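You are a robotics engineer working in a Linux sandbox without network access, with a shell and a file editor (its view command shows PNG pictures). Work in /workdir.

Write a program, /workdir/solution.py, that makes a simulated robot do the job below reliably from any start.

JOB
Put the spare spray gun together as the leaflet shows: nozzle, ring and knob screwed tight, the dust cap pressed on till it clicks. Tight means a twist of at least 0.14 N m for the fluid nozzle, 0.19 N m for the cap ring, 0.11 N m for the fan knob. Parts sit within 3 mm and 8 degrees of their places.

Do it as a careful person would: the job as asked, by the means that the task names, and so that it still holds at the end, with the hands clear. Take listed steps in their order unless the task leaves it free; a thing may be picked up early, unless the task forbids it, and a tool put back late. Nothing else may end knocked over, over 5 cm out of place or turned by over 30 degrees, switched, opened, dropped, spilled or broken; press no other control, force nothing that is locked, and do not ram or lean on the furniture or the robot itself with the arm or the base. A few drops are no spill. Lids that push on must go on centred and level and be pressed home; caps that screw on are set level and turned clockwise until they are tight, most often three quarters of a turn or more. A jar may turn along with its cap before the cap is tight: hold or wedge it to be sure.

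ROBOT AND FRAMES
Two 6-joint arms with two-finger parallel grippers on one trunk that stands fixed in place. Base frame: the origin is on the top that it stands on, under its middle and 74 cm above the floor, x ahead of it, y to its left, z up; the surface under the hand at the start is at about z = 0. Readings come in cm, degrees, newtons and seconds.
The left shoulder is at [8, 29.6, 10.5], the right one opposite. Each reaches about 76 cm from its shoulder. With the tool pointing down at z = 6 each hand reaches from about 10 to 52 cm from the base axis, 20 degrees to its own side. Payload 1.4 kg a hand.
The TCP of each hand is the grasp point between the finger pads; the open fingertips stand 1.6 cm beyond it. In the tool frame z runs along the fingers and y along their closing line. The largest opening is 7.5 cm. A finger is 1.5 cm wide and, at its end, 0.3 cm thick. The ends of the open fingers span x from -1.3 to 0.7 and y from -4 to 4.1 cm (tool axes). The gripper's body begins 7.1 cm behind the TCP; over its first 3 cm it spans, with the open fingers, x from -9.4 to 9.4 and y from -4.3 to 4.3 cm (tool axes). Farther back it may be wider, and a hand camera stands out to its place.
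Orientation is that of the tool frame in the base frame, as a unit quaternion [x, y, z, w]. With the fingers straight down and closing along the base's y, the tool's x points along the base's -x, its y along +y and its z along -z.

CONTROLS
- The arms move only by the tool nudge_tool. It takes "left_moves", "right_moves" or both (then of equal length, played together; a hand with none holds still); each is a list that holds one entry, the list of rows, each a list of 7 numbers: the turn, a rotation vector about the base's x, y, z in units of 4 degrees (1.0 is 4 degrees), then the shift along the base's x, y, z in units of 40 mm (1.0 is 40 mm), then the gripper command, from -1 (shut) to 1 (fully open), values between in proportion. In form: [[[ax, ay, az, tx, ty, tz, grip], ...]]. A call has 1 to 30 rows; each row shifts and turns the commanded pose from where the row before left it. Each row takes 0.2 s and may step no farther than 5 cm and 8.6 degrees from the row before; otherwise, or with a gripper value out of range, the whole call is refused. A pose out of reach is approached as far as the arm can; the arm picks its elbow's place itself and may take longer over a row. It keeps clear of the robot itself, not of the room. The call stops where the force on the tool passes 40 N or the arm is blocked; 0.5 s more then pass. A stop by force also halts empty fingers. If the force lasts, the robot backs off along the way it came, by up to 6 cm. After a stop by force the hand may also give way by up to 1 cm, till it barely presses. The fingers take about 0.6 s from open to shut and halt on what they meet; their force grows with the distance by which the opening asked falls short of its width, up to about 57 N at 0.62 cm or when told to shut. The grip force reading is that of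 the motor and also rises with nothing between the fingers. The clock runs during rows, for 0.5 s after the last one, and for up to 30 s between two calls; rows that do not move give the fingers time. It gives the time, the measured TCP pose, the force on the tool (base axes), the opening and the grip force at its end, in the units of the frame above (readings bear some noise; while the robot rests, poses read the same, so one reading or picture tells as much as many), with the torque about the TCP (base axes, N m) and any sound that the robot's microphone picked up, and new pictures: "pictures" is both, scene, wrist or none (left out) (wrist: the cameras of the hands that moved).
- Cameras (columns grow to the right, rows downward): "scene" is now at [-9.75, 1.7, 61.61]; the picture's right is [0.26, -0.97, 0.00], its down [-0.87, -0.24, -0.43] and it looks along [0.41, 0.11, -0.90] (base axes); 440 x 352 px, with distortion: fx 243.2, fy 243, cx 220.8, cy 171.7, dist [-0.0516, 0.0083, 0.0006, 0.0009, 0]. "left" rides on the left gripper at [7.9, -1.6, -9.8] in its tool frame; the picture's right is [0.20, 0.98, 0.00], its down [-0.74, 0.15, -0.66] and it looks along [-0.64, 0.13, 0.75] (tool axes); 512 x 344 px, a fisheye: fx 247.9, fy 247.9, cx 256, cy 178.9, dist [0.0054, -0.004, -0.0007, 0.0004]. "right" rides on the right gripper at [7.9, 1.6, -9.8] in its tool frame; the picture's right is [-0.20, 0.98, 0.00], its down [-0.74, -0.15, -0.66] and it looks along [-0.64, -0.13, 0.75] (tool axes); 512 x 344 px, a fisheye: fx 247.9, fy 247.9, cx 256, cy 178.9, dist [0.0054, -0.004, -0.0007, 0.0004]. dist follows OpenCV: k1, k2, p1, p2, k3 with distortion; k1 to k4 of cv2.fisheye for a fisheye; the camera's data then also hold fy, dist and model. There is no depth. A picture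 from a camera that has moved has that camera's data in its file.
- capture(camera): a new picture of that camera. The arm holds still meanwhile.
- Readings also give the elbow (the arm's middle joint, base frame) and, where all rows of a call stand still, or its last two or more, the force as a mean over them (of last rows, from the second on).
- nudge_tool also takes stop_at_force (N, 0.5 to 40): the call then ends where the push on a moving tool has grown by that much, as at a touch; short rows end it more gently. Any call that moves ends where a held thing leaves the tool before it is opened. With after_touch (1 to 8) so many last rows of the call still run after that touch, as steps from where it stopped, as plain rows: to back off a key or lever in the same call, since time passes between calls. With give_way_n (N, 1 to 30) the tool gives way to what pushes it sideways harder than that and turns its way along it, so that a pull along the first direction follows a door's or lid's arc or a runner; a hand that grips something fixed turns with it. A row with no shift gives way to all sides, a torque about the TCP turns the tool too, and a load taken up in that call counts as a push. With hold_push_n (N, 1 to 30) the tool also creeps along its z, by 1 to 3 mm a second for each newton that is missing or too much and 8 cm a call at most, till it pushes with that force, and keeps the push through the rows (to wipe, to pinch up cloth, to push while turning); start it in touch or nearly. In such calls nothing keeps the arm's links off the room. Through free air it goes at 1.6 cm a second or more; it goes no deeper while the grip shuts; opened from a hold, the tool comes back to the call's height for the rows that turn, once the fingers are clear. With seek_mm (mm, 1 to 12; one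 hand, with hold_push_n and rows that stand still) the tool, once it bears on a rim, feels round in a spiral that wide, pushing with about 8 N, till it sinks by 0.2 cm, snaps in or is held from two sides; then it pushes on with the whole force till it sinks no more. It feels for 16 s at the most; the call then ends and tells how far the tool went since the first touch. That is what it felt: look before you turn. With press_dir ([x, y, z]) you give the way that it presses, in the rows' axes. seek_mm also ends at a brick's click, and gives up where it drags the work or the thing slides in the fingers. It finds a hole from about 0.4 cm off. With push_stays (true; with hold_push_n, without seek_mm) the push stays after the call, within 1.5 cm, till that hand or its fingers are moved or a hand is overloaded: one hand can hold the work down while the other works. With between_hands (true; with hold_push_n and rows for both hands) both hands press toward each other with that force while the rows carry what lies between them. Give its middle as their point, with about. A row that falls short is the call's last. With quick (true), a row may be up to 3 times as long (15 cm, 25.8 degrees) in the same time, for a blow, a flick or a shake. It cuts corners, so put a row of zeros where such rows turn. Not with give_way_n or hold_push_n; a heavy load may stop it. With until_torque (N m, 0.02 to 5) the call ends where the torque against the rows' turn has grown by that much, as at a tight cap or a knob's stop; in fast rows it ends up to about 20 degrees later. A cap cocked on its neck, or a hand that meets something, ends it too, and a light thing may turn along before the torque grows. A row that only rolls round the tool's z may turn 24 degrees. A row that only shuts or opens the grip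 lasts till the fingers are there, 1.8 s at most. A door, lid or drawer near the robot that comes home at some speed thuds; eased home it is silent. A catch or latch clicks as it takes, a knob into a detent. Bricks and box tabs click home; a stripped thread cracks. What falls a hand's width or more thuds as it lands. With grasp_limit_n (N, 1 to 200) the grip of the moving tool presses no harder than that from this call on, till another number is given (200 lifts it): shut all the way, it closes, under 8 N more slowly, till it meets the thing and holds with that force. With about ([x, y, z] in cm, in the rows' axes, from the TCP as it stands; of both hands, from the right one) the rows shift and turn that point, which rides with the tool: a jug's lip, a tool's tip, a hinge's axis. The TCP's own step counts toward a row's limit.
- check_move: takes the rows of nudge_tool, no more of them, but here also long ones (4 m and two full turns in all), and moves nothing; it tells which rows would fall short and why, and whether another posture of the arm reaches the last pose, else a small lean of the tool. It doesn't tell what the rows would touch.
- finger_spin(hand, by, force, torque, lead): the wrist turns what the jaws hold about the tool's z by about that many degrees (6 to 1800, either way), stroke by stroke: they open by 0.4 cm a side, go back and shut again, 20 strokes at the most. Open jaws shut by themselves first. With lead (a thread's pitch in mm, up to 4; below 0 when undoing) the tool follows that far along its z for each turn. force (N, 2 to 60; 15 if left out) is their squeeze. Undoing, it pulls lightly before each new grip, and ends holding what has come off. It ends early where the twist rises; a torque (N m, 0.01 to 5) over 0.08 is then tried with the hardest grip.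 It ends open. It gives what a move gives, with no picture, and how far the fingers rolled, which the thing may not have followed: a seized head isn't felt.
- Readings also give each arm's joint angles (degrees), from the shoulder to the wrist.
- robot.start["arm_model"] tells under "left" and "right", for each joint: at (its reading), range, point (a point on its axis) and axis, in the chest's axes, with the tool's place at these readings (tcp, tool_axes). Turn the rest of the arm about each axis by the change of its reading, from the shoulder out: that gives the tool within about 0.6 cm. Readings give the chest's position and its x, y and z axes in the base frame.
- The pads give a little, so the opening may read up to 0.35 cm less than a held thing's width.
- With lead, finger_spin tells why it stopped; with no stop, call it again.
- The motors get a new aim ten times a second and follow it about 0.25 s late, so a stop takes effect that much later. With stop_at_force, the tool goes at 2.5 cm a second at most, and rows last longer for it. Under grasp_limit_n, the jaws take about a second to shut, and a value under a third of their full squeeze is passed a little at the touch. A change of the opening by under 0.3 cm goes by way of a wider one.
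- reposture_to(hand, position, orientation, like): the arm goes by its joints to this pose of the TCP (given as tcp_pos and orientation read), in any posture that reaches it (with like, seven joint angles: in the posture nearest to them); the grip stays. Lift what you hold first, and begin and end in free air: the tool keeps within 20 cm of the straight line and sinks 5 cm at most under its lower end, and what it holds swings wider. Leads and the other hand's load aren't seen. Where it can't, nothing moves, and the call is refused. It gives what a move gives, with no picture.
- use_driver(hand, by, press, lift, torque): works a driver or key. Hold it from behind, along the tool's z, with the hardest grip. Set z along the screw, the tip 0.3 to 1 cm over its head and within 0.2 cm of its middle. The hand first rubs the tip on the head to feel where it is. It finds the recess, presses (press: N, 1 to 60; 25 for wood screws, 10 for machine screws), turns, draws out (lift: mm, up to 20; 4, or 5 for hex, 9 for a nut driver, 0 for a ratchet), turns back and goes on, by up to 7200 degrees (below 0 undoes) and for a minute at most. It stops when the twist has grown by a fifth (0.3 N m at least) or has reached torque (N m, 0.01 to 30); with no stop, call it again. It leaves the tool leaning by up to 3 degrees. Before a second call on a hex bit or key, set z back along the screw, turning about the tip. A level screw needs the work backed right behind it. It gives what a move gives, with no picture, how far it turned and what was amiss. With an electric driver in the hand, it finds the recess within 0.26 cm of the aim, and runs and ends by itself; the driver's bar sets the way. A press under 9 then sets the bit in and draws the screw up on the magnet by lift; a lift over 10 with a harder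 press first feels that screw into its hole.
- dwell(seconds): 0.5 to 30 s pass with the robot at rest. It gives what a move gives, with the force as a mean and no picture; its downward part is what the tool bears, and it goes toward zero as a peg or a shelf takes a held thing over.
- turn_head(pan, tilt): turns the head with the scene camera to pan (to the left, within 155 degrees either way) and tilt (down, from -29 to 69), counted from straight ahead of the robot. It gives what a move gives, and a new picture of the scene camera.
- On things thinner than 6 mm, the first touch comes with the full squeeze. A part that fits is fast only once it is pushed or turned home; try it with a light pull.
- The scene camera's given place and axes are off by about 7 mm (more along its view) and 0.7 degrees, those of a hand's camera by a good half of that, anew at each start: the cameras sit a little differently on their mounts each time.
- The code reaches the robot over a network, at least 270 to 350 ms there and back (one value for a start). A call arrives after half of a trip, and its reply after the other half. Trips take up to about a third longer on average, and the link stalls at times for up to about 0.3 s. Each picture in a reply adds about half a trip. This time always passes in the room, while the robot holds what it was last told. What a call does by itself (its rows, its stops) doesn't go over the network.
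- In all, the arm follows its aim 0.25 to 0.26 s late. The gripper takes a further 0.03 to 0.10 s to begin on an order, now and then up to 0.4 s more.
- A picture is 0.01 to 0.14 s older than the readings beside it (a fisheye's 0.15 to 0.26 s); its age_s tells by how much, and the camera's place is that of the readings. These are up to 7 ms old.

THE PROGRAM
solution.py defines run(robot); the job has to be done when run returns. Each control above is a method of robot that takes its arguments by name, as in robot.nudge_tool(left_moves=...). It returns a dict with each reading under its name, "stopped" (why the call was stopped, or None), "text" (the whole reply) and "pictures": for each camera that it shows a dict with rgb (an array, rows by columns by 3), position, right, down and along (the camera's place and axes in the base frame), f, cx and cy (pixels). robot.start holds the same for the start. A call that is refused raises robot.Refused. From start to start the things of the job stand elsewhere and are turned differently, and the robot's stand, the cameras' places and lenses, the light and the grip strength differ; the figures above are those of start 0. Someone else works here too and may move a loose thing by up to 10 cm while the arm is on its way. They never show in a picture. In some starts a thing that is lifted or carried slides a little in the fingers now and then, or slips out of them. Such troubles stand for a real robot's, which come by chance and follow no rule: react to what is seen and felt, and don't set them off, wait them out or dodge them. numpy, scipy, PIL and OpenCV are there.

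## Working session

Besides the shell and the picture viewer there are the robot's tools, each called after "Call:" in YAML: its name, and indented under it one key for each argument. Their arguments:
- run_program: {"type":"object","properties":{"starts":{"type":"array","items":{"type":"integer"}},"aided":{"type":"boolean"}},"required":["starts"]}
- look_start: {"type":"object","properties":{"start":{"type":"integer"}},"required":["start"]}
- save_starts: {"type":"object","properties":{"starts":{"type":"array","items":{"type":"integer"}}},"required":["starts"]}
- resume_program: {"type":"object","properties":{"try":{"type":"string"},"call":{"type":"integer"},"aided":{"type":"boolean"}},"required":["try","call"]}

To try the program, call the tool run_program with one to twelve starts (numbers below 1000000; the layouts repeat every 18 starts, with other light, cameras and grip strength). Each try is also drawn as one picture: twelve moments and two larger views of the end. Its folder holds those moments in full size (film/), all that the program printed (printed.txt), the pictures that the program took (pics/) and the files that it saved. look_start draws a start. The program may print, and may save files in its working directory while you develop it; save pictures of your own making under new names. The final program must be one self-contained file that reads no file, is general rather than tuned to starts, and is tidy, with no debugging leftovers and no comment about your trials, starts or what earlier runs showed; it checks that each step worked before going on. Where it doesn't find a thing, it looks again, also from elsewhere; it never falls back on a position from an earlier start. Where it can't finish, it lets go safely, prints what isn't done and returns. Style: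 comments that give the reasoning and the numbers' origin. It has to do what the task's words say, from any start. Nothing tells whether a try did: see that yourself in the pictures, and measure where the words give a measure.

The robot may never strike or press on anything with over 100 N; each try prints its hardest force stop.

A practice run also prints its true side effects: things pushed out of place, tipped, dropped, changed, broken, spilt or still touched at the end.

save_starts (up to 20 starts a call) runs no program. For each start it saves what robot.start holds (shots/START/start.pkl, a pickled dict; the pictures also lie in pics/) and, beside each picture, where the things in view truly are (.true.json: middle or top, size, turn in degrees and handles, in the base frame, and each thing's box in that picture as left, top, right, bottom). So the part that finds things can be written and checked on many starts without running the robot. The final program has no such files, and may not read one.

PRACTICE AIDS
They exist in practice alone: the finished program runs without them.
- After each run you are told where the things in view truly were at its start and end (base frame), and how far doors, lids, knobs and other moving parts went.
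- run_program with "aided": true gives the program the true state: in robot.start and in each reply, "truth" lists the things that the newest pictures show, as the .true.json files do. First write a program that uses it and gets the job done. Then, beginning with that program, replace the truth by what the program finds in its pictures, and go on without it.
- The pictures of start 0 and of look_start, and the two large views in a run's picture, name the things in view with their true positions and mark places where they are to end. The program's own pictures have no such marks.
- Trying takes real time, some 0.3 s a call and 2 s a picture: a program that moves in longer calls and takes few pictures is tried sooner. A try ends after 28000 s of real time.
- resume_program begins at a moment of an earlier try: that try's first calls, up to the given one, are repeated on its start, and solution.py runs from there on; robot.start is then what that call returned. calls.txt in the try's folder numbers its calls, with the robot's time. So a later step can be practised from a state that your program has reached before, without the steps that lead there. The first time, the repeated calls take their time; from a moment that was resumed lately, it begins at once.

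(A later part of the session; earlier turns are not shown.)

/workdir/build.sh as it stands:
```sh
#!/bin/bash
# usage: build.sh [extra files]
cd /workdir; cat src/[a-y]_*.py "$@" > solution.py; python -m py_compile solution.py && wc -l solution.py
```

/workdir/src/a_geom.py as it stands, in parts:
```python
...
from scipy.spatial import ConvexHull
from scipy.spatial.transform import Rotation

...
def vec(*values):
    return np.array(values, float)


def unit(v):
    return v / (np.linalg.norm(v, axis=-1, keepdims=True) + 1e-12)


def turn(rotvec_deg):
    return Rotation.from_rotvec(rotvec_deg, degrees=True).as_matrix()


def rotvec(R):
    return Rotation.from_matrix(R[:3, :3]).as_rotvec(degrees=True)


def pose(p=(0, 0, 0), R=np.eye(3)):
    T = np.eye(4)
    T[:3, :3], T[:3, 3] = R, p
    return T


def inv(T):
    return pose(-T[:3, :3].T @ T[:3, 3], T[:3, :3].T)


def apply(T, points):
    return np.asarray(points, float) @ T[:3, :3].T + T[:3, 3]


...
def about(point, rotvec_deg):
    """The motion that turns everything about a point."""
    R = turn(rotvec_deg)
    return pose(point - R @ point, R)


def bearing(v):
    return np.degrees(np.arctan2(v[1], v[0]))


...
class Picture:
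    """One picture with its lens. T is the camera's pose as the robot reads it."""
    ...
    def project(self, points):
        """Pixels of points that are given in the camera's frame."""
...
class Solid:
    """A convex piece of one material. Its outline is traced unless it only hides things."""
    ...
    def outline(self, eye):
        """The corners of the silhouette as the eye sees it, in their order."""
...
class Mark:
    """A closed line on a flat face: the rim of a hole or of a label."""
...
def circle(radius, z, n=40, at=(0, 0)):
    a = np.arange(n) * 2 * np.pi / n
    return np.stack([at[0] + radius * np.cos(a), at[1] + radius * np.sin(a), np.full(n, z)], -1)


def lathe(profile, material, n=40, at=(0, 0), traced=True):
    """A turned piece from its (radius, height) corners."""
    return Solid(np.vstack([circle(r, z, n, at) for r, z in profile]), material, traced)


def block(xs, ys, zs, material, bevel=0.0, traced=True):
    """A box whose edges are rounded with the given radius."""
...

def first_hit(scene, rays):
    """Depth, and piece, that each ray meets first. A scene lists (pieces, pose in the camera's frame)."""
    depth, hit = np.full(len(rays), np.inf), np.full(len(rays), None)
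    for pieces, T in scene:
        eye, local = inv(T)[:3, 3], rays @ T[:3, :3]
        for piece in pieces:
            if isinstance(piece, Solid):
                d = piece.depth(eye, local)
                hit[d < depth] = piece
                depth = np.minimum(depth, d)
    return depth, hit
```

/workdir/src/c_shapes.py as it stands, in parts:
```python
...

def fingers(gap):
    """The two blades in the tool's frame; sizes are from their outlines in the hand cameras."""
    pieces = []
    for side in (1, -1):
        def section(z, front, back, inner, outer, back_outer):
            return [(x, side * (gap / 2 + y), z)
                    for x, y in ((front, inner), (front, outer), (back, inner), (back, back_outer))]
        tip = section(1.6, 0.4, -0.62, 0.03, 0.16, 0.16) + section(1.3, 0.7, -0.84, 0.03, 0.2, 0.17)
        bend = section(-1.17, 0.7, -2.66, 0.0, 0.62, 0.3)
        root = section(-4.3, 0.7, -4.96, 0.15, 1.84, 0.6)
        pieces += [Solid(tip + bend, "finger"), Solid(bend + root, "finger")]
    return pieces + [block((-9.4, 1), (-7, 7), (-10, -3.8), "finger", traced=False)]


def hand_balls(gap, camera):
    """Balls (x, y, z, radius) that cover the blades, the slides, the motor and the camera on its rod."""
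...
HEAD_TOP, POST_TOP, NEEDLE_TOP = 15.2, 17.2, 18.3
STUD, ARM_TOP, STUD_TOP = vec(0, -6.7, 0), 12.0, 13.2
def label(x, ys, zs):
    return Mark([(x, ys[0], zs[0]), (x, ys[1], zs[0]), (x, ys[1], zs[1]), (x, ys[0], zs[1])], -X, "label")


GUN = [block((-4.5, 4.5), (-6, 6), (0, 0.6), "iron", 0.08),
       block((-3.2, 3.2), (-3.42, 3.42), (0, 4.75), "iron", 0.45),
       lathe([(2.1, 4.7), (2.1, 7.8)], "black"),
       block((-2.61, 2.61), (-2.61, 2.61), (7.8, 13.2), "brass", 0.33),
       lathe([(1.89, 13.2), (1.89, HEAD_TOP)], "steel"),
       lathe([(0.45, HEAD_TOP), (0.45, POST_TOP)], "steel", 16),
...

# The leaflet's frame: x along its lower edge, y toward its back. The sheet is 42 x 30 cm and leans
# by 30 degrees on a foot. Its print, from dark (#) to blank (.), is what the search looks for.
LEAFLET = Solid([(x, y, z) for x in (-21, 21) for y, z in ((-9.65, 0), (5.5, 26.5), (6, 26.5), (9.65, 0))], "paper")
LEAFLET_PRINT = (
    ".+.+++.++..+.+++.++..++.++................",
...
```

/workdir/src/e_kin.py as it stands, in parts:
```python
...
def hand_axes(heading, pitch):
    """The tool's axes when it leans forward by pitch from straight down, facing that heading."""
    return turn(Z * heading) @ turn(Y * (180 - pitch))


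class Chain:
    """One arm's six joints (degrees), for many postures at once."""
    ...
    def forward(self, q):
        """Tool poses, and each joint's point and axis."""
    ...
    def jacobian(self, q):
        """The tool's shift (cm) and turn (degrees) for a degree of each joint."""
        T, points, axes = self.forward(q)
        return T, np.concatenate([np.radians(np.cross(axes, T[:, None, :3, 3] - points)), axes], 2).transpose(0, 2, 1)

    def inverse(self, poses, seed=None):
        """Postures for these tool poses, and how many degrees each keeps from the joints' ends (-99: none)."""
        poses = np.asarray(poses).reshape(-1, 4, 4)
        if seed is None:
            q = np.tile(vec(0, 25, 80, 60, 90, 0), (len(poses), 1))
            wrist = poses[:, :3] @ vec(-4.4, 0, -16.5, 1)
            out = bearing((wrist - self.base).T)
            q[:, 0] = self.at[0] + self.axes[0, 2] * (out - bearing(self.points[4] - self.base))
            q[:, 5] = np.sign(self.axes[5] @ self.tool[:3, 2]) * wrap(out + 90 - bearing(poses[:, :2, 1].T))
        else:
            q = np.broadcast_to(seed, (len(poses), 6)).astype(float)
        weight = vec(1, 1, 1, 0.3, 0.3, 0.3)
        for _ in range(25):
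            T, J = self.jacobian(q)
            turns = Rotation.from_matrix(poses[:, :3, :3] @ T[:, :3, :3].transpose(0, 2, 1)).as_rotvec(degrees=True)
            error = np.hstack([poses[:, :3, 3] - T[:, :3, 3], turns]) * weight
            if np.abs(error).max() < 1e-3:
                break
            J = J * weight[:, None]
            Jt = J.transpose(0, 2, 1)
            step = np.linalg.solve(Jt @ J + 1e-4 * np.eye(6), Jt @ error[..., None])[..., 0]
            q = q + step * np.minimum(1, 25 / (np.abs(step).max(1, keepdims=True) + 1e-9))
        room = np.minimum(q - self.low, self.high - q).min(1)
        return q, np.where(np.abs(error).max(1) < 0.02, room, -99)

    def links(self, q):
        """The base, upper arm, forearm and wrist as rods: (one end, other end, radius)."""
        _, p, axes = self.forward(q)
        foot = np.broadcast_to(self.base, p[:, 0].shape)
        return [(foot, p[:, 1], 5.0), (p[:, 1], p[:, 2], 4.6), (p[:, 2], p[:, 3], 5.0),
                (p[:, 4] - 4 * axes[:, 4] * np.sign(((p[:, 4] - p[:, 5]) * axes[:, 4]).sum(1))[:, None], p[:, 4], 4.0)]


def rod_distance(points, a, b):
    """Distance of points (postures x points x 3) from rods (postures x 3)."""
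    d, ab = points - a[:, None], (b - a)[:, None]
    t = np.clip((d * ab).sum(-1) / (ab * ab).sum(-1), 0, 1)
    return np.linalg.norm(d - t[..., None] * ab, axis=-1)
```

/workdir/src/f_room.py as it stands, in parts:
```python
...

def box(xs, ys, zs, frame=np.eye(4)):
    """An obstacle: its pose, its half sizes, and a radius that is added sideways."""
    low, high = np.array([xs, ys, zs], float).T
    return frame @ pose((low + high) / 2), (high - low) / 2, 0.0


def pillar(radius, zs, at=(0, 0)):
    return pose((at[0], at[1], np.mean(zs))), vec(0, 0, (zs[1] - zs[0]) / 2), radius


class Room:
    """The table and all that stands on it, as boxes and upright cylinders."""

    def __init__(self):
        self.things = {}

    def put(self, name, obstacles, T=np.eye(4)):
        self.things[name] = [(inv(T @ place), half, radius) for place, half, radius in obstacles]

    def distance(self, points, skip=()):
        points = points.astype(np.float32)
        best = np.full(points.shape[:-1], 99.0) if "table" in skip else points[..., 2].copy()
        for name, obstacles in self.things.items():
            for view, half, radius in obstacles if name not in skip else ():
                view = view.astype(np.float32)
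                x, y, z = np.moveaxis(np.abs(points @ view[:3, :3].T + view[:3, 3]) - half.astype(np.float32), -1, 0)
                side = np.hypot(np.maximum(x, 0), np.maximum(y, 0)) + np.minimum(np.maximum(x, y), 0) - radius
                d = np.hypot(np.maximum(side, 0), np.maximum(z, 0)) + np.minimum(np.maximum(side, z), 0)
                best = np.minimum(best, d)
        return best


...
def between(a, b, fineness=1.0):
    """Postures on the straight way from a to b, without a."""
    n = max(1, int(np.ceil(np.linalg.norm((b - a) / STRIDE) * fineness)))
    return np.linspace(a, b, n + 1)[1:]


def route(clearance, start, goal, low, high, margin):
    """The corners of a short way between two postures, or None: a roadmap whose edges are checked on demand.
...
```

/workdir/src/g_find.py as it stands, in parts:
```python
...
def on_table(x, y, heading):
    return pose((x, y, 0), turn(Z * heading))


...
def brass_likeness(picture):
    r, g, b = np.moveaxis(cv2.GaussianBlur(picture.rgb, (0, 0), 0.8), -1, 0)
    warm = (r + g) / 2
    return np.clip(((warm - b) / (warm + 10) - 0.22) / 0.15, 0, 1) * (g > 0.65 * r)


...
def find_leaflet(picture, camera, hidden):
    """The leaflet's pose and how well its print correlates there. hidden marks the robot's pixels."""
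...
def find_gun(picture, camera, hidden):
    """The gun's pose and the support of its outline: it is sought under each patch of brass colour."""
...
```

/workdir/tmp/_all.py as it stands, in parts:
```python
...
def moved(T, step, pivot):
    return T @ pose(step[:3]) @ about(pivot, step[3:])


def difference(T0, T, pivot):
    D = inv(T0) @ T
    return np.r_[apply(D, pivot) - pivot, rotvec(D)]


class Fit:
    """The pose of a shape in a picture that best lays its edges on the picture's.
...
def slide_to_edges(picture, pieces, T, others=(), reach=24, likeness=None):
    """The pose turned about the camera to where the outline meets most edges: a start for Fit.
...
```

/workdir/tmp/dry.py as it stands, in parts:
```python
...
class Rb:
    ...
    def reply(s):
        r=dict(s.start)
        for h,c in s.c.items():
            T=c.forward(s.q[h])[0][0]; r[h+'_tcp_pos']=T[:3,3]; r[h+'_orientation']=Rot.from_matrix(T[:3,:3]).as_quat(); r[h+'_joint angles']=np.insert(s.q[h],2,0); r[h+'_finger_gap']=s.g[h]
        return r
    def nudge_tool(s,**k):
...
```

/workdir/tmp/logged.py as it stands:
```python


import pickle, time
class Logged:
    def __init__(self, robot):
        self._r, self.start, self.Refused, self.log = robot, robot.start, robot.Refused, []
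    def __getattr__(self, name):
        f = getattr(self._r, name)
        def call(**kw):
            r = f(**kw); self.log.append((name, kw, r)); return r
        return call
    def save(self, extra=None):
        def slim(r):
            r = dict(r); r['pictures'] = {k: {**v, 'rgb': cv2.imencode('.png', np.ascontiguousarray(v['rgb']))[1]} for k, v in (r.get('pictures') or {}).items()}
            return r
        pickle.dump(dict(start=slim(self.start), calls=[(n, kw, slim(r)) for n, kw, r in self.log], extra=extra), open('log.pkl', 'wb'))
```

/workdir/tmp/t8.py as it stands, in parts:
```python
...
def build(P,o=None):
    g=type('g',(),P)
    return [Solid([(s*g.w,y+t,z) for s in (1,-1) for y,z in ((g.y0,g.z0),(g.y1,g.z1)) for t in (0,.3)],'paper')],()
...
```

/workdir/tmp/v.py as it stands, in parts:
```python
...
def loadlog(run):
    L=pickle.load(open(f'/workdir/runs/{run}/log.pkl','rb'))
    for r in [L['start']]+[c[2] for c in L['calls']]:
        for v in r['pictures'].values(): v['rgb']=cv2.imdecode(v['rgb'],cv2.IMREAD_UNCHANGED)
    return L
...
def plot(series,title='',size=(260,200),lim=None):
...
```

View /workdir/tmp/a.png

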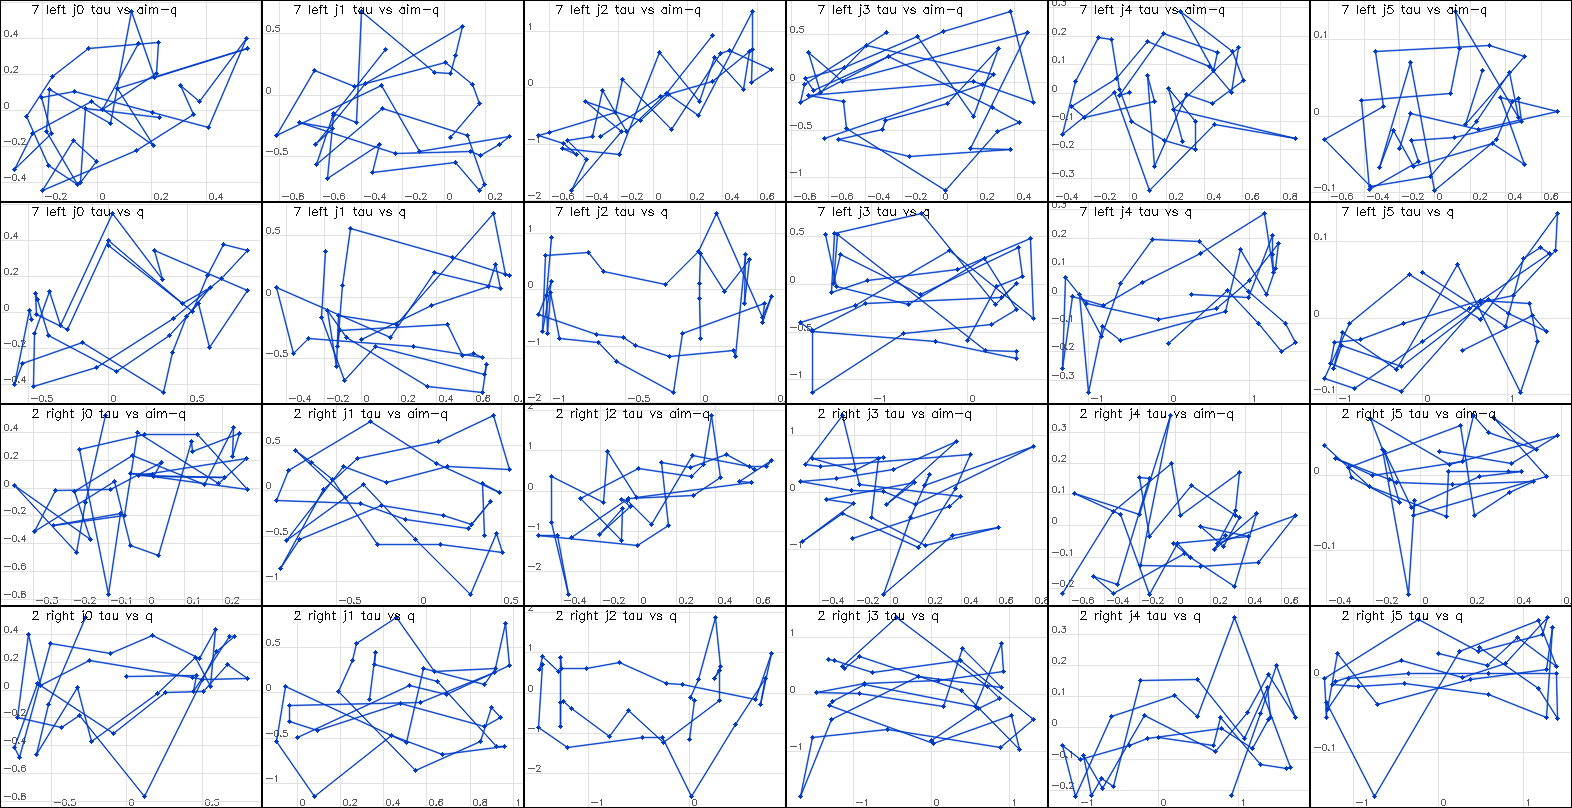

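```bash
cd /workdir
python - <<'EOF'
p='/workdir/src/c_shapes.py'; s=open(p).read()
a=s.index("GUN = [block"); b=s.index("# The leaflet's frame")
s=s[:a]+'''GUN = [block((-4.5, 4.5), (-6, 6), (0, 0.65), "iron", 0.08),
       block((-3.2, 3.2), (-3.4, 3.4), (0, 4.75), "iron", 0.4),
       lathe([(2.08, 4.7), (2.08, 7.8)], "black"),
       block((-2.61, 2.61), (-2.61, 2.61), (7.8, 13.2), "brass", 0.28),
       lathe([(1.89, 13.2), (1.89, HEAD_TOP)], "steel"),
       lathe([(0.46, HEAD_TOP), (0.46, POST_TOP)], "steel", 16),
       lathe([(0.1, POST_TOP), (0.1, NEEDLE_TOP)], "steel", 8, traced=False),
       block((-1.4, 1.4), (-8.05, -2.3), (9.2, ARM_TOP), "steel", 0.2),
       lathe([(0.32, ARM_TOP), (0.32, STUD_TOP)], "steel", 12, at=STUD),
       block((2.6, 4.2), (-1.9, 1.9), (9, 12.5), "pipes", traced=False),
       label(-2.63, (-2, 2), (9.9, 11.08))]
GUN_ROOM = [box((-4.5, 4.5), (-6, 6), (0, 1)), box((-3.5, 3.5), (-3.5, 3.5), (0, 4.8)), pillar(2.2, (4, 8)),
            box((-2.7, 4.4), (-2.7, 2.7), (7.8, 13.2)), box((-1.5, 1.5), (-8.1, 0), (9.2, ARM_TOP)),
            pillar(0.35, (ARM_TOP, STUD_TOP), STUD), pillar(1.9, (13, HEAD_TOP)), pillar(0.5, (15, NEEDLE_TOP))]

'''+s[b:]
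s=s.replace("LEAFLET_PRINT = (","""LEAFLET_ROOM = [box((-21, 21), (0, 30.6), (-0.4, 0), pose((0, -9.65, 0), turn(X * 60))),
                box((-21, 21), (-1, 9.7), (0, 14))]
LEAFLET_PRINT = (""")
s=s.replace('''def fingers(gap):''','''def nominal_mount(side):
    """The hand camera's pose in the tool's frame, as the robot's description gives it."""
    s = 1 if side == "left" else -1
    right, along = unit(vec(0.203 * s, 0.979, 0)), unit(vec(-0.643, 0.1333 * s, 0.754))
    down = unit(np.cross(along, right))
    return pose((7.88, -1.6 * s, -9.77), np.array([np.cross(down, along), down, along]).T)


def fingers(gap):''')
open(p,'w').write(s)
p='/workdir/src/f_room.py'; s=open(p).read()
a=s.index("def box("); b=s.index("class Room")
boxes=s[a:b]; open(p,'w').write(s[:a]+s[b:])
p='/workdir/src/a_geom.py'; s=open(p).read()
s=s.replace("def first_hit(",boxes+"def first_hit(")
open(p,'w').write(s)
p='/workdir/src/e_kin.py'; s=open(p).read()
s=s.replace('''"""Postures for these tool poses, and how many degrees each keeps from the joints' ends (-99: none)."""''','''"""Postures for these tool poses, and whether each was reached; the joints' ends are not heeded."""''')
s=s.replace('''        room = np.minimum(q - self.low, self.high - q).min(1)
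        return q, np.where(np.abs(error).max(1) < 0.02, room, -99)
''','''        return q, np.abs(error).max(1) < 0.02
''')
s=s.replace('''    def links(self, q):''','''    def posture(self, joints, T):
        """The joints' readings (in steps of 0.1 degrees), refined by the finer reading of the tool's pose."""
        q = np.array(joints, float)[self.JOINTS]
        (model,), (J,) = self.jacobian(q)
        error = np.r_[T[:3, 3] - model[:3, 3], rotvec(T[:3, :3] @ model[:3, :3].T)]
        weighted = J.T / vec(0.006, 0.006, 0.006, 0.035, 0.035, 0.035) ** 2
        return q + np.linalg.solve(weighted @ J + np.eye(6) / 0.03 ** 2, weighted @ error)

    def links(self, q):''')
open(p,'w').write(s)
EOF
cat > src/d_parts.py <<'EOF'


# ---------------------------------------------------------------- the parts

class Part:
    """A part to fit. Its frame has z up its axis from the middle of its underside.

    width: what the fingers close on; tip: how far over the underside the fingertips should end;
    seat: where it ends on the gun; clear: the height from which it may be lowered;
    mouth: the height at which it meets the narrow fit; period: the turn after which it looks the same."""

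    def __init__(self, name, colour, pieces, width, tip, seat, clear, mouth, period=0, tight=0.0, stands_at=0.0):
        self.name, self.colour, self.pieces, self.width, self.tip = name, colour, pieces, width, tip
        self.seat, self.clear, self.mouth, self.period = np.asarray(seat, float), clear, mouth, period
        self.tight, self.stands_at = tight, stands_at
        points = np.vstack([piece.points for piece in pieces])
        self.radius, self.height = np.hypot(*points[:, :2].T).max(), points[:, 2].max()
        self.middle = Z * self.height / 2
        self.room = [pillar(self.radius, (0, self.height))]


def drum(radius, low, high, material, chamfer=0.04):
    return lathe([(radius - 0.03, low), (radius, low + 0.03), (radius, high - chamfer), (radius - chamfer, high)],
                 material)


def hole(radius, z):
    return Mark(circle(radius, z, 20), Z, "hole")


def hexagon(flats, low, high, material):
    """Two of its flats face along x."""
    return Solid(np.vstack([circle(flats / np.sqrt(3), z, 6) for z in (low, high)]) @ turn(Z * 30), material)


BAFFLE = Part("air baffle", "blue", [drum(1.75, 0, 0.8, "blue"), hole(0.55, 0.8)],
              width=3.5, tip=-0.1, seat=Z * HEAD_TOP, clear=NEEDLE_TOP, mouth=POST_TOP, stands_at=1.8)
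SEAL = Part("nozzle seal", "white", [drum(1.0, 0, 0.4, "white"), hole(0.54, 0.4)],
            width=2.0, tip=-0.25, seat=Z * 16.0, clear=NEEDLE_TOP, mouth=POST_TOP, stands_at=1.8)
NOZZLE = Part("fluid nozzle", "grey", [hexagon(1.9, 0, 0.95, "grey"), lathe([(0.9, 0.95), (0.33, 2.2)], "grey", 20)],
              width=1.9, tip=0.15, seat=Z * 16.4, clear=NEEDLE_TOP, mouth=POST_TOP, period=60, tight=0.14)
AIR_CAP = Part("air cap", "red", [drum(1.8, 0, 0.25, "red"), drum(1.5, 0.25, 2.7, "red", 0.08), hole(0.55, 2.7),
                                  *(block((x - 0.22, x + 0.22), (-0.33, 0.33), (2.6, 3.6), "red") for x in (-1.17, 1.17))],
               width=3.0, tip=1.0, seat=Z * 16.0, clear=18.6, mouth=17.3, period=180)
RING = Part("cap ring", "black", [drum(2.4, 0, 2.8, "black", 0.2), hole(1.6, 2.8)],
            width=4.8, tip=0.9, seat=Z * 14.0, clear=19.6, mouth=HEAD_TOP, tight=0.19)
DUST_CAP = Part("dust cap", "yellow", [drum(1.85, 0, 3.45, "yellow", 0.15)],
                width=3.7, tip=1.5, seat=Z * 17.1, clear=19.6, mouth=18.7)
KNOB = Part("fan knob", "gold", [drum(0.7, 0, 0.8, "gold"), drum(1.2, 0.8, 2.2, "gold", 0.2)],
            width=2.4, tip=0.8, seat=STUD + Z * ARM_TOP, clear=STUD_TOP, mouth=STUD_TOP, tight=0.11)
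PARTS = [BAFFLE, SEAL, NOZZLE, AIR_CAP, RING, DUST_CAP, KNOB]      # the leaflet's order
EOF
cat > src/h_arm.py <<'EOF'


# ---------------------------------------------------------------- calibration

class Calibration:
    """A Kalman filter for the gun's place and for what makes each hand lie elsewhere than it is read.

    Joint offsets, a slightly tilted base and the camera's seat explain the gun's looks from all sides
    to 0.4 mm. What is left is the slack: it holds only near the posture where it was seen."""

    SPREADS = {"offset": (1.2, 1, 1, 3, 2, 2.5), "slack": (0.1, 0.05, 0.05, 0.06, 0.09, 0.09),
               "base": (0.3, 0.3, 0.2, 0.6, 0.6, 0.01), "mount": (0.4, 0.4, 0.4, 0.4, 0.4, 0.4)}

    def __init__(self):
        names = [(side, name) for side in ("left", "right") for name in self.SPREADS]
        self.index = {key: slice(3 + 6 * i, 9 + 6 * i) for i, key in enumerate(names)}
        self.spread = np.concatenate([(1, 1, 2), *(self.SPREADS[name] for _, name in names)])
        self.x, self.P = np.zeros(len(self.spread)), np.diag(self.spread ** 2)

    def get(self, side, name):
        return self.x[self.index[side, name]]

    def forget_slack(self, side, degrees_moved):
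        keep = np.ones(len(self.x))
        keep[self.index[side, "slack"]] = 0.8 * np.exp(-degrees_moved / 8)
        self.x *= keep
        self.P = self.P * np.outer(keep, keep) + np.diag((1 - keep ** 2) * self.spread ** 2)

    def update(self, residual, noise):
        """Takes in a measurement, unless it is too unlikely. residual() must work from self.x."""
        before = self.x.copy()
        for _ in range(2):
            here, r, H = self.x.copy(), residual(), []
            for step in 1e-3 * np.eye(len(here)):
                self.x = here + step
                H.append((r - residual()) / 1e-3)
            H = np.array(H).T
            S = H @ self.P @ H.T + noise
            surprise = r + H @ (here - before)
            gain = self.P @ H.T @ np.linalg.inv(S)
            self.x = before + gain @ surprise
        self.last = surprise @ np.linalg.solve(S, surprise)
        if self.last > 60:
            self.x = before
            return False
        self.P = self.P - gain @ S @ gain.T
        return True


# ---------------------------------------------------------------- one arm

class Blocked(Exception):
    """A motion found no way, or was stopped."""


OPEN = 7.5
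# Friction lets each motor rest this far (degrees) behind its aim; from back-and-forth steps.
DEAD_BAND = vec(0.22, 0.42, 0.5, 0.35, 0.3, 0.33)
# The base joint bears no weight, so its link floats in the gear's play.
PLAY = vec(0.13, 0, 0, 0, 0, 0)


class Arm:
    """Moves one arm. Postures are those of the motors; poses are true ones, by the calibration."""

    def __init__(self, robot, side, room, calibration):
        self.robot, self.side, self.room, self.calibration = robot, side, room, calibration
        self.chain = Chain(robot.start, side)
        self.nominal_mount = nominal_mount(side)
        self.other = None
        self.part, self.held = None, None       # what the hand holds, and its pose in the tool's frame
        self.link = self.chain.at.copy()
        self.read(robot.start)
        self.aim, self.centre, self.seen_from = self.q.copy(), np.zeros(6), self.q.copy()
        self.opening = OPEN

    def read(self, reply):
        def value(name):
            return reply[f"{self.side}_{name}"]
        T = pose(value("tcp_pos"), Rotation.from_quat(value("orientation")).as_matrix())
        self.q = self.chain.posture(value("joint angles"), T)
        self.link = np.clip(self.link, self.q - PLAY, self.q + PLAY)
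        self.gap, self.force, self.moment = value("finger_gap"), vec(*value("ft_force")), vec(*value("moment"))
        self.reply = reply

    # -- where things are

    def errors(self):
        offset, slack, base, mount = (self.calibration.get(self.side, name) for name in Calibration.SPREADS)
        return offset + slack, pose(base[:3]) @ about(self.chain.base, base[3:])

    @property
    def mount(self):
        return moved(self.nominal_mount, self.calibration.get(self.side, "mount"), np.zeros(3))

    def tools(self, postures):
        offset, base = self.errors()
        return base @ self.chain.forward(postures + offset)[0]

    @property
    def tool(self):
        return self.tools(self.link)[0]

    @property
    def camera(self):
        return self.tool @ self.mount

    def solve(self, poses, seed=None):
        """Postures for these poses, and how many degrees each keeps from the joints' ends (-99: none)."""
        offset, base = self.errors()
        q, reached = self.chain.inverse(inv(base) @ poses, seed)
        q = q - offset
        return q, np.where(reached, np.minimum(q - self.chain.low, self.chain.high - q).min(1), -99)

    def balls(self, postures, gap=None):
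        """Middles and radii of balls that cover the hand, with its load, and of those that cover the arm."""
        hand = hand_balls(self.gap if gap is None else gap, self.nominal_mount[:3, 3])
        if self.part:
            hand = np.vstack([hand, (*apply(self.held, self.part.middle), np.hypot(self.part.radius, self.part.height / 2))])
        T = self.tools(postures)
        rods = list(zip(self.chain.links(postures), (2, 6, 6, 2)))
        return ((np.einsum("nij,bj->nbi", T[:, :3, :3], hand[:, :3]) + T[:, None, :3, 3], hand[:, 3]),
                (np.concatenate([np.linspace(a, b, n, axis=1) for (a, b, _), n in rods], 1),
                 np.concatenate([np.full(n, r) for (_, _, r), n in rods])))

    def clearance(self, postures, skip=(), gap=None):
        """How far (cm) the arm keeps from the room, from its own base and from the other arm."""
        postures = np.atleast_2d(postures)
        (hand, hand_radii), (arm, arm_radii) = self.balls(postures, gap)
        points, radii = np.concatenate([hand, arm[:, 4:]], 1), np.r_[hand_radii, arm_radii[4:]]
        best = (self.room.distance(points, skip) - radii).min(1)
        for a, b, radius in self.chain.links(postures)[:2]:
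            best = np.minimum(best, (rod_distance(hand, a, b) - hand_radii - radius).min(1))
        if "other arm" not in skip:
            for middles, other_radii in self.other.balls(self.other.q[None]):
                apart = cdist(points.reshape(-1, 3), middles[0]).reshape(*points.shape[:2], -1)
                best = np.minimum(best, (apart - other_radii - radii[:, None]).min((1, 2)) - 1.5)
        return best

    # -- moving

    def play(self, aims, **options):
        """Sends the motors through these aims, a row each. Tells why the robot stopped, if it did."""
        aims = np.array(aims)
        for i in range(0, len(aims), 30):
            chunk = aims[i:i + 30]
            T = self.chain.forward(np.vstack([self.aim, chunk]))[0]
            grip = float(np.clip(2 * self.opening / OPEN - 1, -1, 1))
            rows = [[*(rotvec(b[:3, :3] @ a[:3, :3].T) / 4).tolist(), *((b - a)[:3, 3] / 4).tolist(), grip]
                    for a, b in zip(T, T[1:])]
            motor = before = self.q
            for aim in chunk - self.centre:
                motor = np.clip(motor, aim - DEAD_BAND, aim + DEAD_BAND)
                self.link = np.clip(self.link, motor - PLAY, motor + PLAY)
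            self.read(self.robot.nudge_tool(**{f"{self.side}_moves": [rows]}, **options))
            self.aim = chunk[-1].copy()
            if self.reply["stopped"]:
                self.aim = self.q + self.centre
                return self.reply["stopped"]
        return None

    def learn_centre(self, before):
        """After a move through free air: a motor that turned rests at the trailing end of its dead band."""
        behind, turned = self.aim - self.q, self.q - before
        self.centre = np.clip(self.centre, behind - DEAD_BAND, behind + DEAD_BAND)
        self.centre += 0.6 * (np.abs(turned) > 0.12) * (behind - np.sign(turned) * DEAD_BAND - self.centre)

    def aims_for(self, postures):
        """Aims that take the links through these postures, leading each by its friction and play."""
        steps = np.diff(np.vstack([self.link, postures]), axis=0)
        lead, aims = (self.aim - self.centre - self.link) / (DEAD_BAND + PLAY), []
        for q, step in zip(postures, steps):
            lead = np.clip(lead + step / 0.05, -1, 1)
            aims.append(q + self.centre + lead * (DEAD_BAND + PLAY))
        return aims

    def follow(self, postures, free=True, rest=1):
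        postures = np.array(postures)
        before = np.vstack([self.q, postures])[max(len(postures) - 2, 0)]
        aims = self.aims_for(postures)
        stopped = self.play(aims + aims[-1:] * rest)
        if stopped:
            raise Blocked(f"the {self.side} arm was stopped: {stopped}")
        if free:
            self.learn_centre(before)

    def travel(self, goal, margin=2.5, skip=()):
        """Goes to a posture by a free way."""
        way = route(lambda q: self.clearance(q, skip), self.q, goal, self.chain.low, self.chain.high, margin)
        if way is None:
            raise Blocked(f"the {self.side} arm found no free way")
        legs = [between(a, b, 1.25) for a, b in zip(way, way[1:])]
        # Short steps at each corner keep the lagging arm from cutting it.
        self.follow(np.vstack([np.vstack([leg[:-1], 0.75 * leg[-1] + 0.25 * np.vstack([a, leg])[-2], leg[-1]])
                               for a, leg in zip(way, legs)]))

    def line(self, goal, step=1.0):
        """Postures that take the tool straight to a pose, in steps of so many cm (or four times as many degrees)."""
        here = self.tool
        shift, spin = goal[:3, 3] - here[:3, 3], rotvec(goal[:3, :3] @ here[:3, :3].T)
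        n = int(max(np.linalg.norm(shift), np.linalg.norm(spin) / 4) / step) + 1
        poses = [pose(here[:3, 3] + t * shift, turn(t * spin) @ here[:3, :3]) for t in np.linspace(0, 1, n + 1)[1:]]
        postures, room = self.solve(np.array(poses), self.q)
        if room.min() < -1:
            raise Blocked(f"a pose is out of the {self.side} arm's reach")
        return np.clip(postures, self.chain.low + 0.7, self.chain.high - 0.7)

    def glide(self, goal, step=1.0, free=True):
        self.follow(self.line(goal, step), free)

    def settle(self, goal, within=(0.05, 0.05, 0.1), tries=8):
        """Corrects the pose till the readings put the tool within so many cm of the goal."""
        for _ in range(tries):
            if np.all(np.abs(goal[:3, 3] - self.tool[:3, 3]) < within):
                return True
            self.glide(goal, 0.5)
        return False

    def set_fingers(self, opening, **options):
        self.opening = opening
        self.play([self.aim], **options)

    def picture(self):
        if np.any(self.q != self.seen_from):
            self.calibration.forget_slack(self.side, np.linalg.norm(self.q - self.seen_from))
        self.seen_from = self.q.copy()
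        return Picture(self.robot.capture(camera=self.side)["pictures"][self.side])
EOF
sed -i 's/^from scipy.spatial.transform/from scipy.spatial.distance import cdist\nfrom scipy.spatial.transform/' src/a_geom.py
cat > src/i_cell.py <<'EOF'


# ---------------------------------------------------------------- seeing the workplace

# The arm folded up over its base, fingers ahead and about 30 cm high.
FOLDED = vec(0, -25, 80, 75, 90, 0)
GUN_PIVOT = 13 * Z


class Cell:
    """The robot with all that it knows of the workplace."""

    def __init__(self, robot):
        self.robot, self.room, self.calibration = robot, Room(), Calibration()
        self.arms = left, right = [Arm(robot, side, self.room, self.calibration) for side in ("left", "right")]
        left.other, right.other = right, left
        # The head's pole stands between the arms and leans back.
        self.room.put("pole", [pillar(5, (0, 4), (-0.5, 0)), pillar(3, (0, 25), (-1.5, 0)), pillar(6, (25, 70), (-5, 0))])
        self.places = {}        # the poses of the parts that lie on the table
        self.fitted = []        # the parts that are on the gun
        self.leaflet = None

    @property
    def gun(self):
        return on_table(*self.calibration.x[:3])

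    def note(self, part, T):
        self.places[part] = T
        self.room.put(part.name, part.room, T)

    def forget(self, part):
        self.places.pop(part, None)
        self.room.things.pop(part.name, None)

    def robot_mask(self, picture, camera, arms):
        """The pixels that these arms may hide."""
        mask = np.zeros(picture.rgb.shape[:2], np.uint8)
        for arm in arms:
            for middles, radii in arm.balls(arm.q[None]):
                seen = apply(inv(camera), middles[0])
                sizes = (radii + 1) * picture.f[0] / np.linalg.norm(seen, axis=1)
                for pixel, size, depth in zip(picture.project(seen), sizes, seen[:, 2]):
                    if depth > 3:
                        cv2.circle(mask, tuple(pixel.astype(int)), int(size * 1.15), 1, -1)
        return mask > 0

    def find_fixtures(self, picture):
        """Finds the leaflet and the gun in a picture of the scene camera."""
        hidden = self.robot_mask(picture, picture.T, self.arms)
        leaflet, likeness = find_leaflet(picture, picture.T, hidden)
        gun, support = find_gun(picture, picture.T, hidden | covered(picture, inv(picture.T) @ leaflet, [LEAFLET]))
        if likeness < 0.45 or support < 0.45:
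            return False
        self.leaflet = leaflet
        self.calibration.x[:3] = *gun[:2, 3], bearing(gun[:, 0])
        self.room.put("leaflet", LEAFLET_ROOM, leaflet)
        self.room.put("gun", GUN_ROOM, gun)
        return True

    def scenery(self, arm, without=None):
        """What may hide something from this hand's camera, as (pieces, pose in the camera's frame)."""
        view = inv(arm.camera)
        things = {"hand": (fingers(round(arm.gap, 1)), inv(arm.mount)), "gun": (GUN, view @ self.gun)}
        things.update({part: (part.pieces, view @ T) for part, T in self.places.items()})
        if arm.part:
            things[arm.part] = arm.part.pieces, inv(arm.mount) @ arm.held
        return [thing for name, thing in things.items() if name is not without and name != without]

    def sight_fingers(self, arm, picture):
        """The blades' outline tells how the camera sits on the hand."""
        pieces, prior, pivot = fingers(round(arm.gap, 1)), inv(arm.mount), arm.mount[:3, 3]
        dark = np.clip((90 - picture.rgb.mean(-1)) / 30, 0, 1)
        start = slide_to_edges(picture, pieces, prior, reach=20, likeness={"finger": dark})
        fit = Fit(picture, pieces, inv(arm.nominal_mount), np.full(6, 0.5), pivot=pivot, start=start, reach=8)
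        noise = 2 * fit.cov + np.diag(vec(0.04, 0.04, 0.04, 0.15, 0.15, 0.15) ** 2)
        return fit.support > 0.75 and self.calibration.update(lambda: difference(inv(arm.mount), fit.T, pivot), noise)

    def sight_gun(self, arm, picture, reach=6):
        """Fits the gun in a hand's picture and corrects the calibration by it."""
        def expected():
            return inv(arm.camera) @ self.gun

        others = self.scenery(arm, "gun")
        for reach in (reach, 2 * reach + 6)[:1 + (reach < 20)]:
            start = expected()
            if reach > 8:
                start = slide_to_edges(picture, GUN, start, others, reach, {"brass": brass_likeness(picture)})
                start = Fit(picture, GUN, expected(), (2, 2, 2, 4, 4, 4), others, GUN_PIVOT, start, reach=9).T
            spread = vec(2, 2, 2, 4, 4, 4) if reach > 8 else vec(0.4, 0.4, 0.4, 1.2, 1.2, 1.2)
            fit = Fit(picture, GUN, expected(), spread, others, GUN_PIVOT, start, reach=5)
            noise = fit.cov + np.diag(vec(0.01, 0.01, 0.01, 0.08, 0.08, 0.08) ** 2)
            if fit.support > 0.7 and fit.count > 80 and self.calibration.update(
                    lambda: difference(expected(), fit.T, GUN_PIVOT), noise):
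                self.room.put("gun", GUN_ROOM, self.gun)
                return fit
        return None

    def calibrate(self, arm):
        """Looks at the gun from several sides. Each look is also a look at the table around it."""
        seen, pictures = 0, []
        out = bearing(self.gun[:3, 3] - arm.chain.base)
        for side, back, height, pitch in ((0, 11, 22, 28), (50, 9, 19, 22), (20, 16, 11, 30), (-50, 9, 19, 22),
                                          (-15, 6, 22, 35), (30, 12, 22, 30), (-30, 14, 13, 30)):
            # A gun that is far from this arm is looked at from farther off, and more from the front.
            tries = [(out + side * share, back + more) for more in range(0, 30, 3) for share in (1, 0.7, 0.4)]
            poses = np.array([pose(self.gun[:3, 3] + height * Z - turn(Z * heading) @ X * distance,
                                   hand_axes(heading, pitch)) for heading, distance in tries])
            postures, room = arm.solve(poses)
            good = (room > 3) & (arm.clearance(postures) > 3)
            if not good.any():
                continue
            arm.travel(postures[good][0], margin=3)
            picture = arm.picture()
            if seen < 3:
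                self.sight_fingers(arm, picture)
            seen += self.sight_gun(arm, picture, (36, 16, 10)[min(seen, 2)]) is not None
            pictures.append((picture, arm.link.copy()))
            if seen == 5:
                break
        return seen >= 3
EOF
cat >> src/g_find.py <<'EOF'


def covered(picture, T, pieces, grow=0):
    """The pixels of a shape whose pose in the camera's frame is T."""
    mask = np.zeros(picture.rgb.shape[:2], np.uint8)
    for piece in pieces:
        corners = piece.outline(inv(T)[:3, 3]) if isinstance(piece, Solid) else piece.points
        if len(corners) < 16:
            corners = np.linspace(corners, np.roll(corners, -1, 0), 6, endpoint=False, axis=1).reshape(-1, 3)
        seen = apply(T, corners)
        pixels = np.rint(picture.project(seen[seen[:, 2] > -0.3 * np.linalg.norm(seen, axis=1)])).astype(np.int32)
        if len(pixels) > 2:
            cv2.fillPoly(mask, [pixels], 1)
    return cv2.dilate(mask, np.ones((2 * grow + 1,) * 2)) > 0
EOF
sed -i 's/^def fingers(gap):/@lru_cache\ndef fingers(gap):/' src/c_shapes.py; sed -i '1s/^/from functools import lru_cache\n\n/' src/a_geom.py
cd tmp; cat > k10.py <<'EOF'
# replay run 007 pictures through the filter
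from v import *
import time
for s in (7,2,17):
    L=loadlog(f'007_start{s}')
    rb=type('R',(),dict(start=L['start']))
    c=Cell(rb); print(c.find_fixtures(Picture(L['start']['pictures']['scene'])))
    n={'left':0,'right':0}
    for name,kw,r in L['calls']:
        a=c.arms[r['side']=='right']; a.link=r['aim']+5*(r['aim']-np.array(r[a.side+'_joint angles'])[Chain.JOINTS])*-1 if 'friction' not in r else a.link; a.read(r)
        if not r['pictures'] or 'friction' in r: continue
        rb.capture=lambda **k:r
        t=time.time(); p=a.picture(); k=n[a.side]; n[a.side]+=1
        if k<3: c.sight_fingers(a,p)
        e=inv(a.camera)@c.gun; f=c.sight_gun(a,p,(36,16,10,6)[min(k,3)])
        if k<9 or f is None: print(s,a.side,k,f and (round(f.support,2),f.count,difference(e,f.T,GUN_PIVOT)),round(c.calibration.last,1),c.calibration.x[:3],round(time.time()-t,2))
EOF
OMP_NUM_THREADS=1 python k10.py
```

```text
True
7 left 0 None 1.0 [24.78  3.1  -0.29] 0.12
7 left 1 (0.74, 149, array([ 0.39,  2.04, -0.48,  2.22,  4.89,  1.29])) 7.7 [26.5   3.36 -0.93] 0.14
7 left 2 (0.95, 161, array([ 0.05,  0.25,  0.05, -0.99, -0.27,  0.13])) 18.0 [26.39  3.61 -0.56] 0.13
7 left 3 (0.92, 200, array([ 0.06,  0.09,  0.02, -0.55, -0.02, -0.06])) 6.5 [26.39  3.64 -0.62] 0.05
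7 left 4 (0.94, 232, array([ 0.07,  0.05,  0.06, -0.42, -0.  ,  0.04])) 5.0 [26.37  3.57 -0.85] 0.05
7 left 5 (0.95, 280, array([ 0.06,  0.09,  0.01, -0.27,  0.06,  0.08])) 4.7 [26.38  3.53 -0.86] 0.05
7 left 6 (0.95, 275, array([ 0.06,  0.11, -0.02, -0.05, -0.03,  0.23])) 3.4 [26.42  3.56 -0.83] 0.05
7 left 7 (0.98, 341, array([ 0.06,  0.01,  0.05, -0.14,  0.19,  0.01])) 2.7 [26.37  3.51 -0.91] 0.05
7 left 8 (0.97, 340, array([ 0.03,  0.04, -0.04,  0.18,  0.21, -0.03])) 1.8 [26.4   3.51 -0.98] 0.05
7 right 0 (0.97, 315, array([ 0.16, -0.61, -0.06, -2.39,  0.16,  2.6 ])) 2.0 [26.62  3.88 -0.27] 0.15
7 right 1 (0.96, 285, array([-0.08, -0.02, -0.01, -0.05,  0.25,  0.03])) 0.7 [26.77  3.95  0.06] 0.14
7 right 2 (0.94, 249, array([-0.04,  0.06, -0.05,  0.15, -0.02,  0.27])) 1.9 [26.74  3.96 -0.01] 0.14
7 right 3 (0.95, 169, array([-0.01,  0.09, -0.11, -0.12,  0.09, -0.1 ])) 3.7 [26.68  3.97 -0.13] 0.05
7 right 4 (0.94, 170, array([-0.09,  0.02, -0.04, -0.31,  0.18,  0.09])) 1.8 [26.71  3.99 -0.06] 0.05
7 right 5 (0.95, 272, array([ 0.  , -0.06, -0.09, -0.22, -0.15, -0.19])) 2.7 [26.64  3.96 -0.19] 0.05
7 right 6 (0.94, 296, array([-0.05,  0.12, -0.12, -0.43,  0.14, -0.1 ])) 7.1 [26.65  4.03 -0.19] 0.05
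7 right 7 (0.96, 379, array([ 0.04,  0.08,  0.06, -0.11, -0.13, -0.28])) 4.3 [26.57  4.03 -0.35] 0.05
7 right 8 (0.97, 310, array([ 0.03, -0.04, -0.05, -0.15,  0.09, -0.  ])) 1.0 [26.6   4.03 -0.3 ] 0.05
7 right 12 None 5.1 [26.59  4.07 -0.31] 0.08
True
2 left 0 None 3.4 [31.23  2.62 -0.53] 0.12
2 left 1 (0.91, 143, array([-0.24,  3.1 , -0.66,  2.7 ,  1.97, -2.04])) 4.3 [31.6   3.89 -1.74] 0.22
2 left 2 (0.87, 178, array([ 0.03,  0.09,  0.02,  0.25,  0.27, -0.1 ])) 1.6 [31.63  3.77 -1.19] 0.13
2 left 3 (0.91, 203, array([ 0.1 ,  0.07, -0.02,  0.27,  0.15,  0.15])) 2.1 [31.74  3.65 -1.17] 0.05
2 left 4 (0.93, 212, array([ 0.03,  0.08, -0.03,  0.12,  0.02,  0.19])) 1.1 [31.75  3.65 -1.03] 0.05
2 left 5 (0.95, 296, array([ 0.07, -0.03,  0.01, -0.11,  0.39, -0.07])) 3.0 [31.75  3.53 -0.93] 0.05
2 left 6 (0.97, 421, array([ 0.18, -0.1 ,  0.07,  0.12,  0.14, -0.24])) 12.4 [31.83  3.61 -1.02] 0.06
2 left 7 (0.98, 398, array([-0.  , -0.14, -0.06,  0.36,  0.27, -0.05])) 9.8 [31.88  3.57 -0.9 ] 0.06
2 left 8 (0.93, 327, array([-0.11, -0.11, -0.09,  0.22,  0.13, -0.16])) 4.6 [31.88  3.53 -0.78] 0.05
2 right 0 (0.89, 281, array([-0.89,  0.63,  0.21, -0.12, -1.34,  1.43])) 2.4 [31.69  3.33 -1.04] 0.16
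2 right 1 (0.93, 291, array([-0.07,  0.1 ,  0.04,  0.2 ,  0.08,  0.  ])) 1.9 [31.68  3.34 -1.05] 0.15
2 right 2 (0.92, 279, array([-0.1 ,  0.09, -0.01, -0.03,  0.12,  0.03])) 1.9 [31.71  3.37 -0.99] 0.15
2 right 3 (0.88, 210, array([-0.07,  0.11, -0.09, -0.13,  0.22, -0.1 ])) 3.8 [31.71  3.41 -1.  ] 0.05
2 right 4 (0.91, 225, array([-0.07,  0.14, -0.15, -0.05, -0.05,  0.56])) 8.9 [31.62  3.37 -1.16] 0.05
2 right 5 (0.93, 271, array([-0.18,  0.03, -0.05, -0.53,  0.06,  0.02])) 8.7 [31.54  3.38 -1.33] 0.05
2 right 6 (0.93, 292, array([-0.04,  0.05,  0.03, -0.3 ,  0.06, -0.12])) 4.5 [31.47  3.34 -1.45] 0.05
2 right 7 (0.94, 355, array([ 0.09,  0.04,  0.02, -0.03, -0.02, -0.22])) 2.5 [31.45  3.34 -1.49] 0.05
2 right 8 (0.94, 395, array([ 0.1 , -0.05, -0.  , -0.06, -0.08, -0.11])) 1.5 [31.47  3.36 -1.44] 0.06
True
17 left 0 (0.99, 164, array([-0.44,  1.29,  0.17, -1.1 ,  3.55,  0.17])) 3.4 [ 36.89 -21.25  45.19] 0.13
17 left 1 (1.0, 123, array([-0.05,  0.2 ,  0.1 , -0.44,  0.15, -0.08])) 1.5 [ 36.81 -21.15  45.71] 0.12
17 left 2 (0.99, 163, array([-0.28,  0.01, -0.1 ,  0.25,  0.36, -0.46])) 4.0 [ 36.9  -21.31  45.43] 0.11
17 left 3 (0.95, 271, array([-0.13, -0.07, -0.16, -0.07,  0.12,  0.  ])) 5.7 [ 36.89 -21.3   45.44] 0.04
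17 left 4 None 5.7 [ 36.89 -21.3   45.44] 0.08
17 left 5 (0.98, 158, array([-0.09, -0.07, -0.05,  0.21,  0.25, -0.11])) 2.5 [ 36.88 -21.28  45.51] 0.04
17 left 6 (0.96, 204, array([ 0.14,  0.02,  0.03,  0.13,  0.14, -0.01])) 2.7 [ 36.84 -21.27  45.58] 0.05
17 right 0 (0.96, 155, array([-0.52, -0.21, -0.15, -0.19,  0.54,  0.  ])) 0.3 [ 36.67 -21.41  45.41] 0.13
17 right 1 (0.94, 173, array([ 0.05, -0.02,  0.04,  0.02, -0.04,  0.13])) 0.9 [ 36.61 -21.42  45.32] 0.12
17 right 2 (0.97, 193, array([ 0.09,  0.05,  0.03,  0.02, -0.16,  0.04])) 1.9 [ 36.62 -21.4   45.32] 0.12
17 right 3 (0.98, 252, array([ 0.07,  0.09, -0.01, -0.01, -0.13,  0.02])) 1.8 [ 36.68 -21.35  45.36] 0.05
17 right 4 (0.97, 274, array([ 0.06,  0.09, -0.03,  0.04, -0.04,  0.02])) 2.0 [ 36.75 -21.3   45.41] 0.05
17 right 5 (0.93, 288, array([ 0.03,  0.09, -0.01,  0.11, -0.02,  0.16])) 1.3 [ 36.78 -21.28  45.44] 0.05
17 right 6 (0.89, 264, array([ 0.02,  0.1 , -0.07, -0.05,  0.3 ,  0.21])) 3.1 [ 36.71 -21.29  45.38] 0.05
17 right 7 (0.96, 348, array([-0.02,  0.06, -0.01, -0.08,  0.42,  0.02])) 5.1 [ 36.65 -21.29  45.29] 0.05
17 right 8 (0.97, 424, array([ 0.03, -0.04,  0.13,  0.05,  0.09, -0.02])) 3.9 [ 36.51 -21.39  45.18] 0.05
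```

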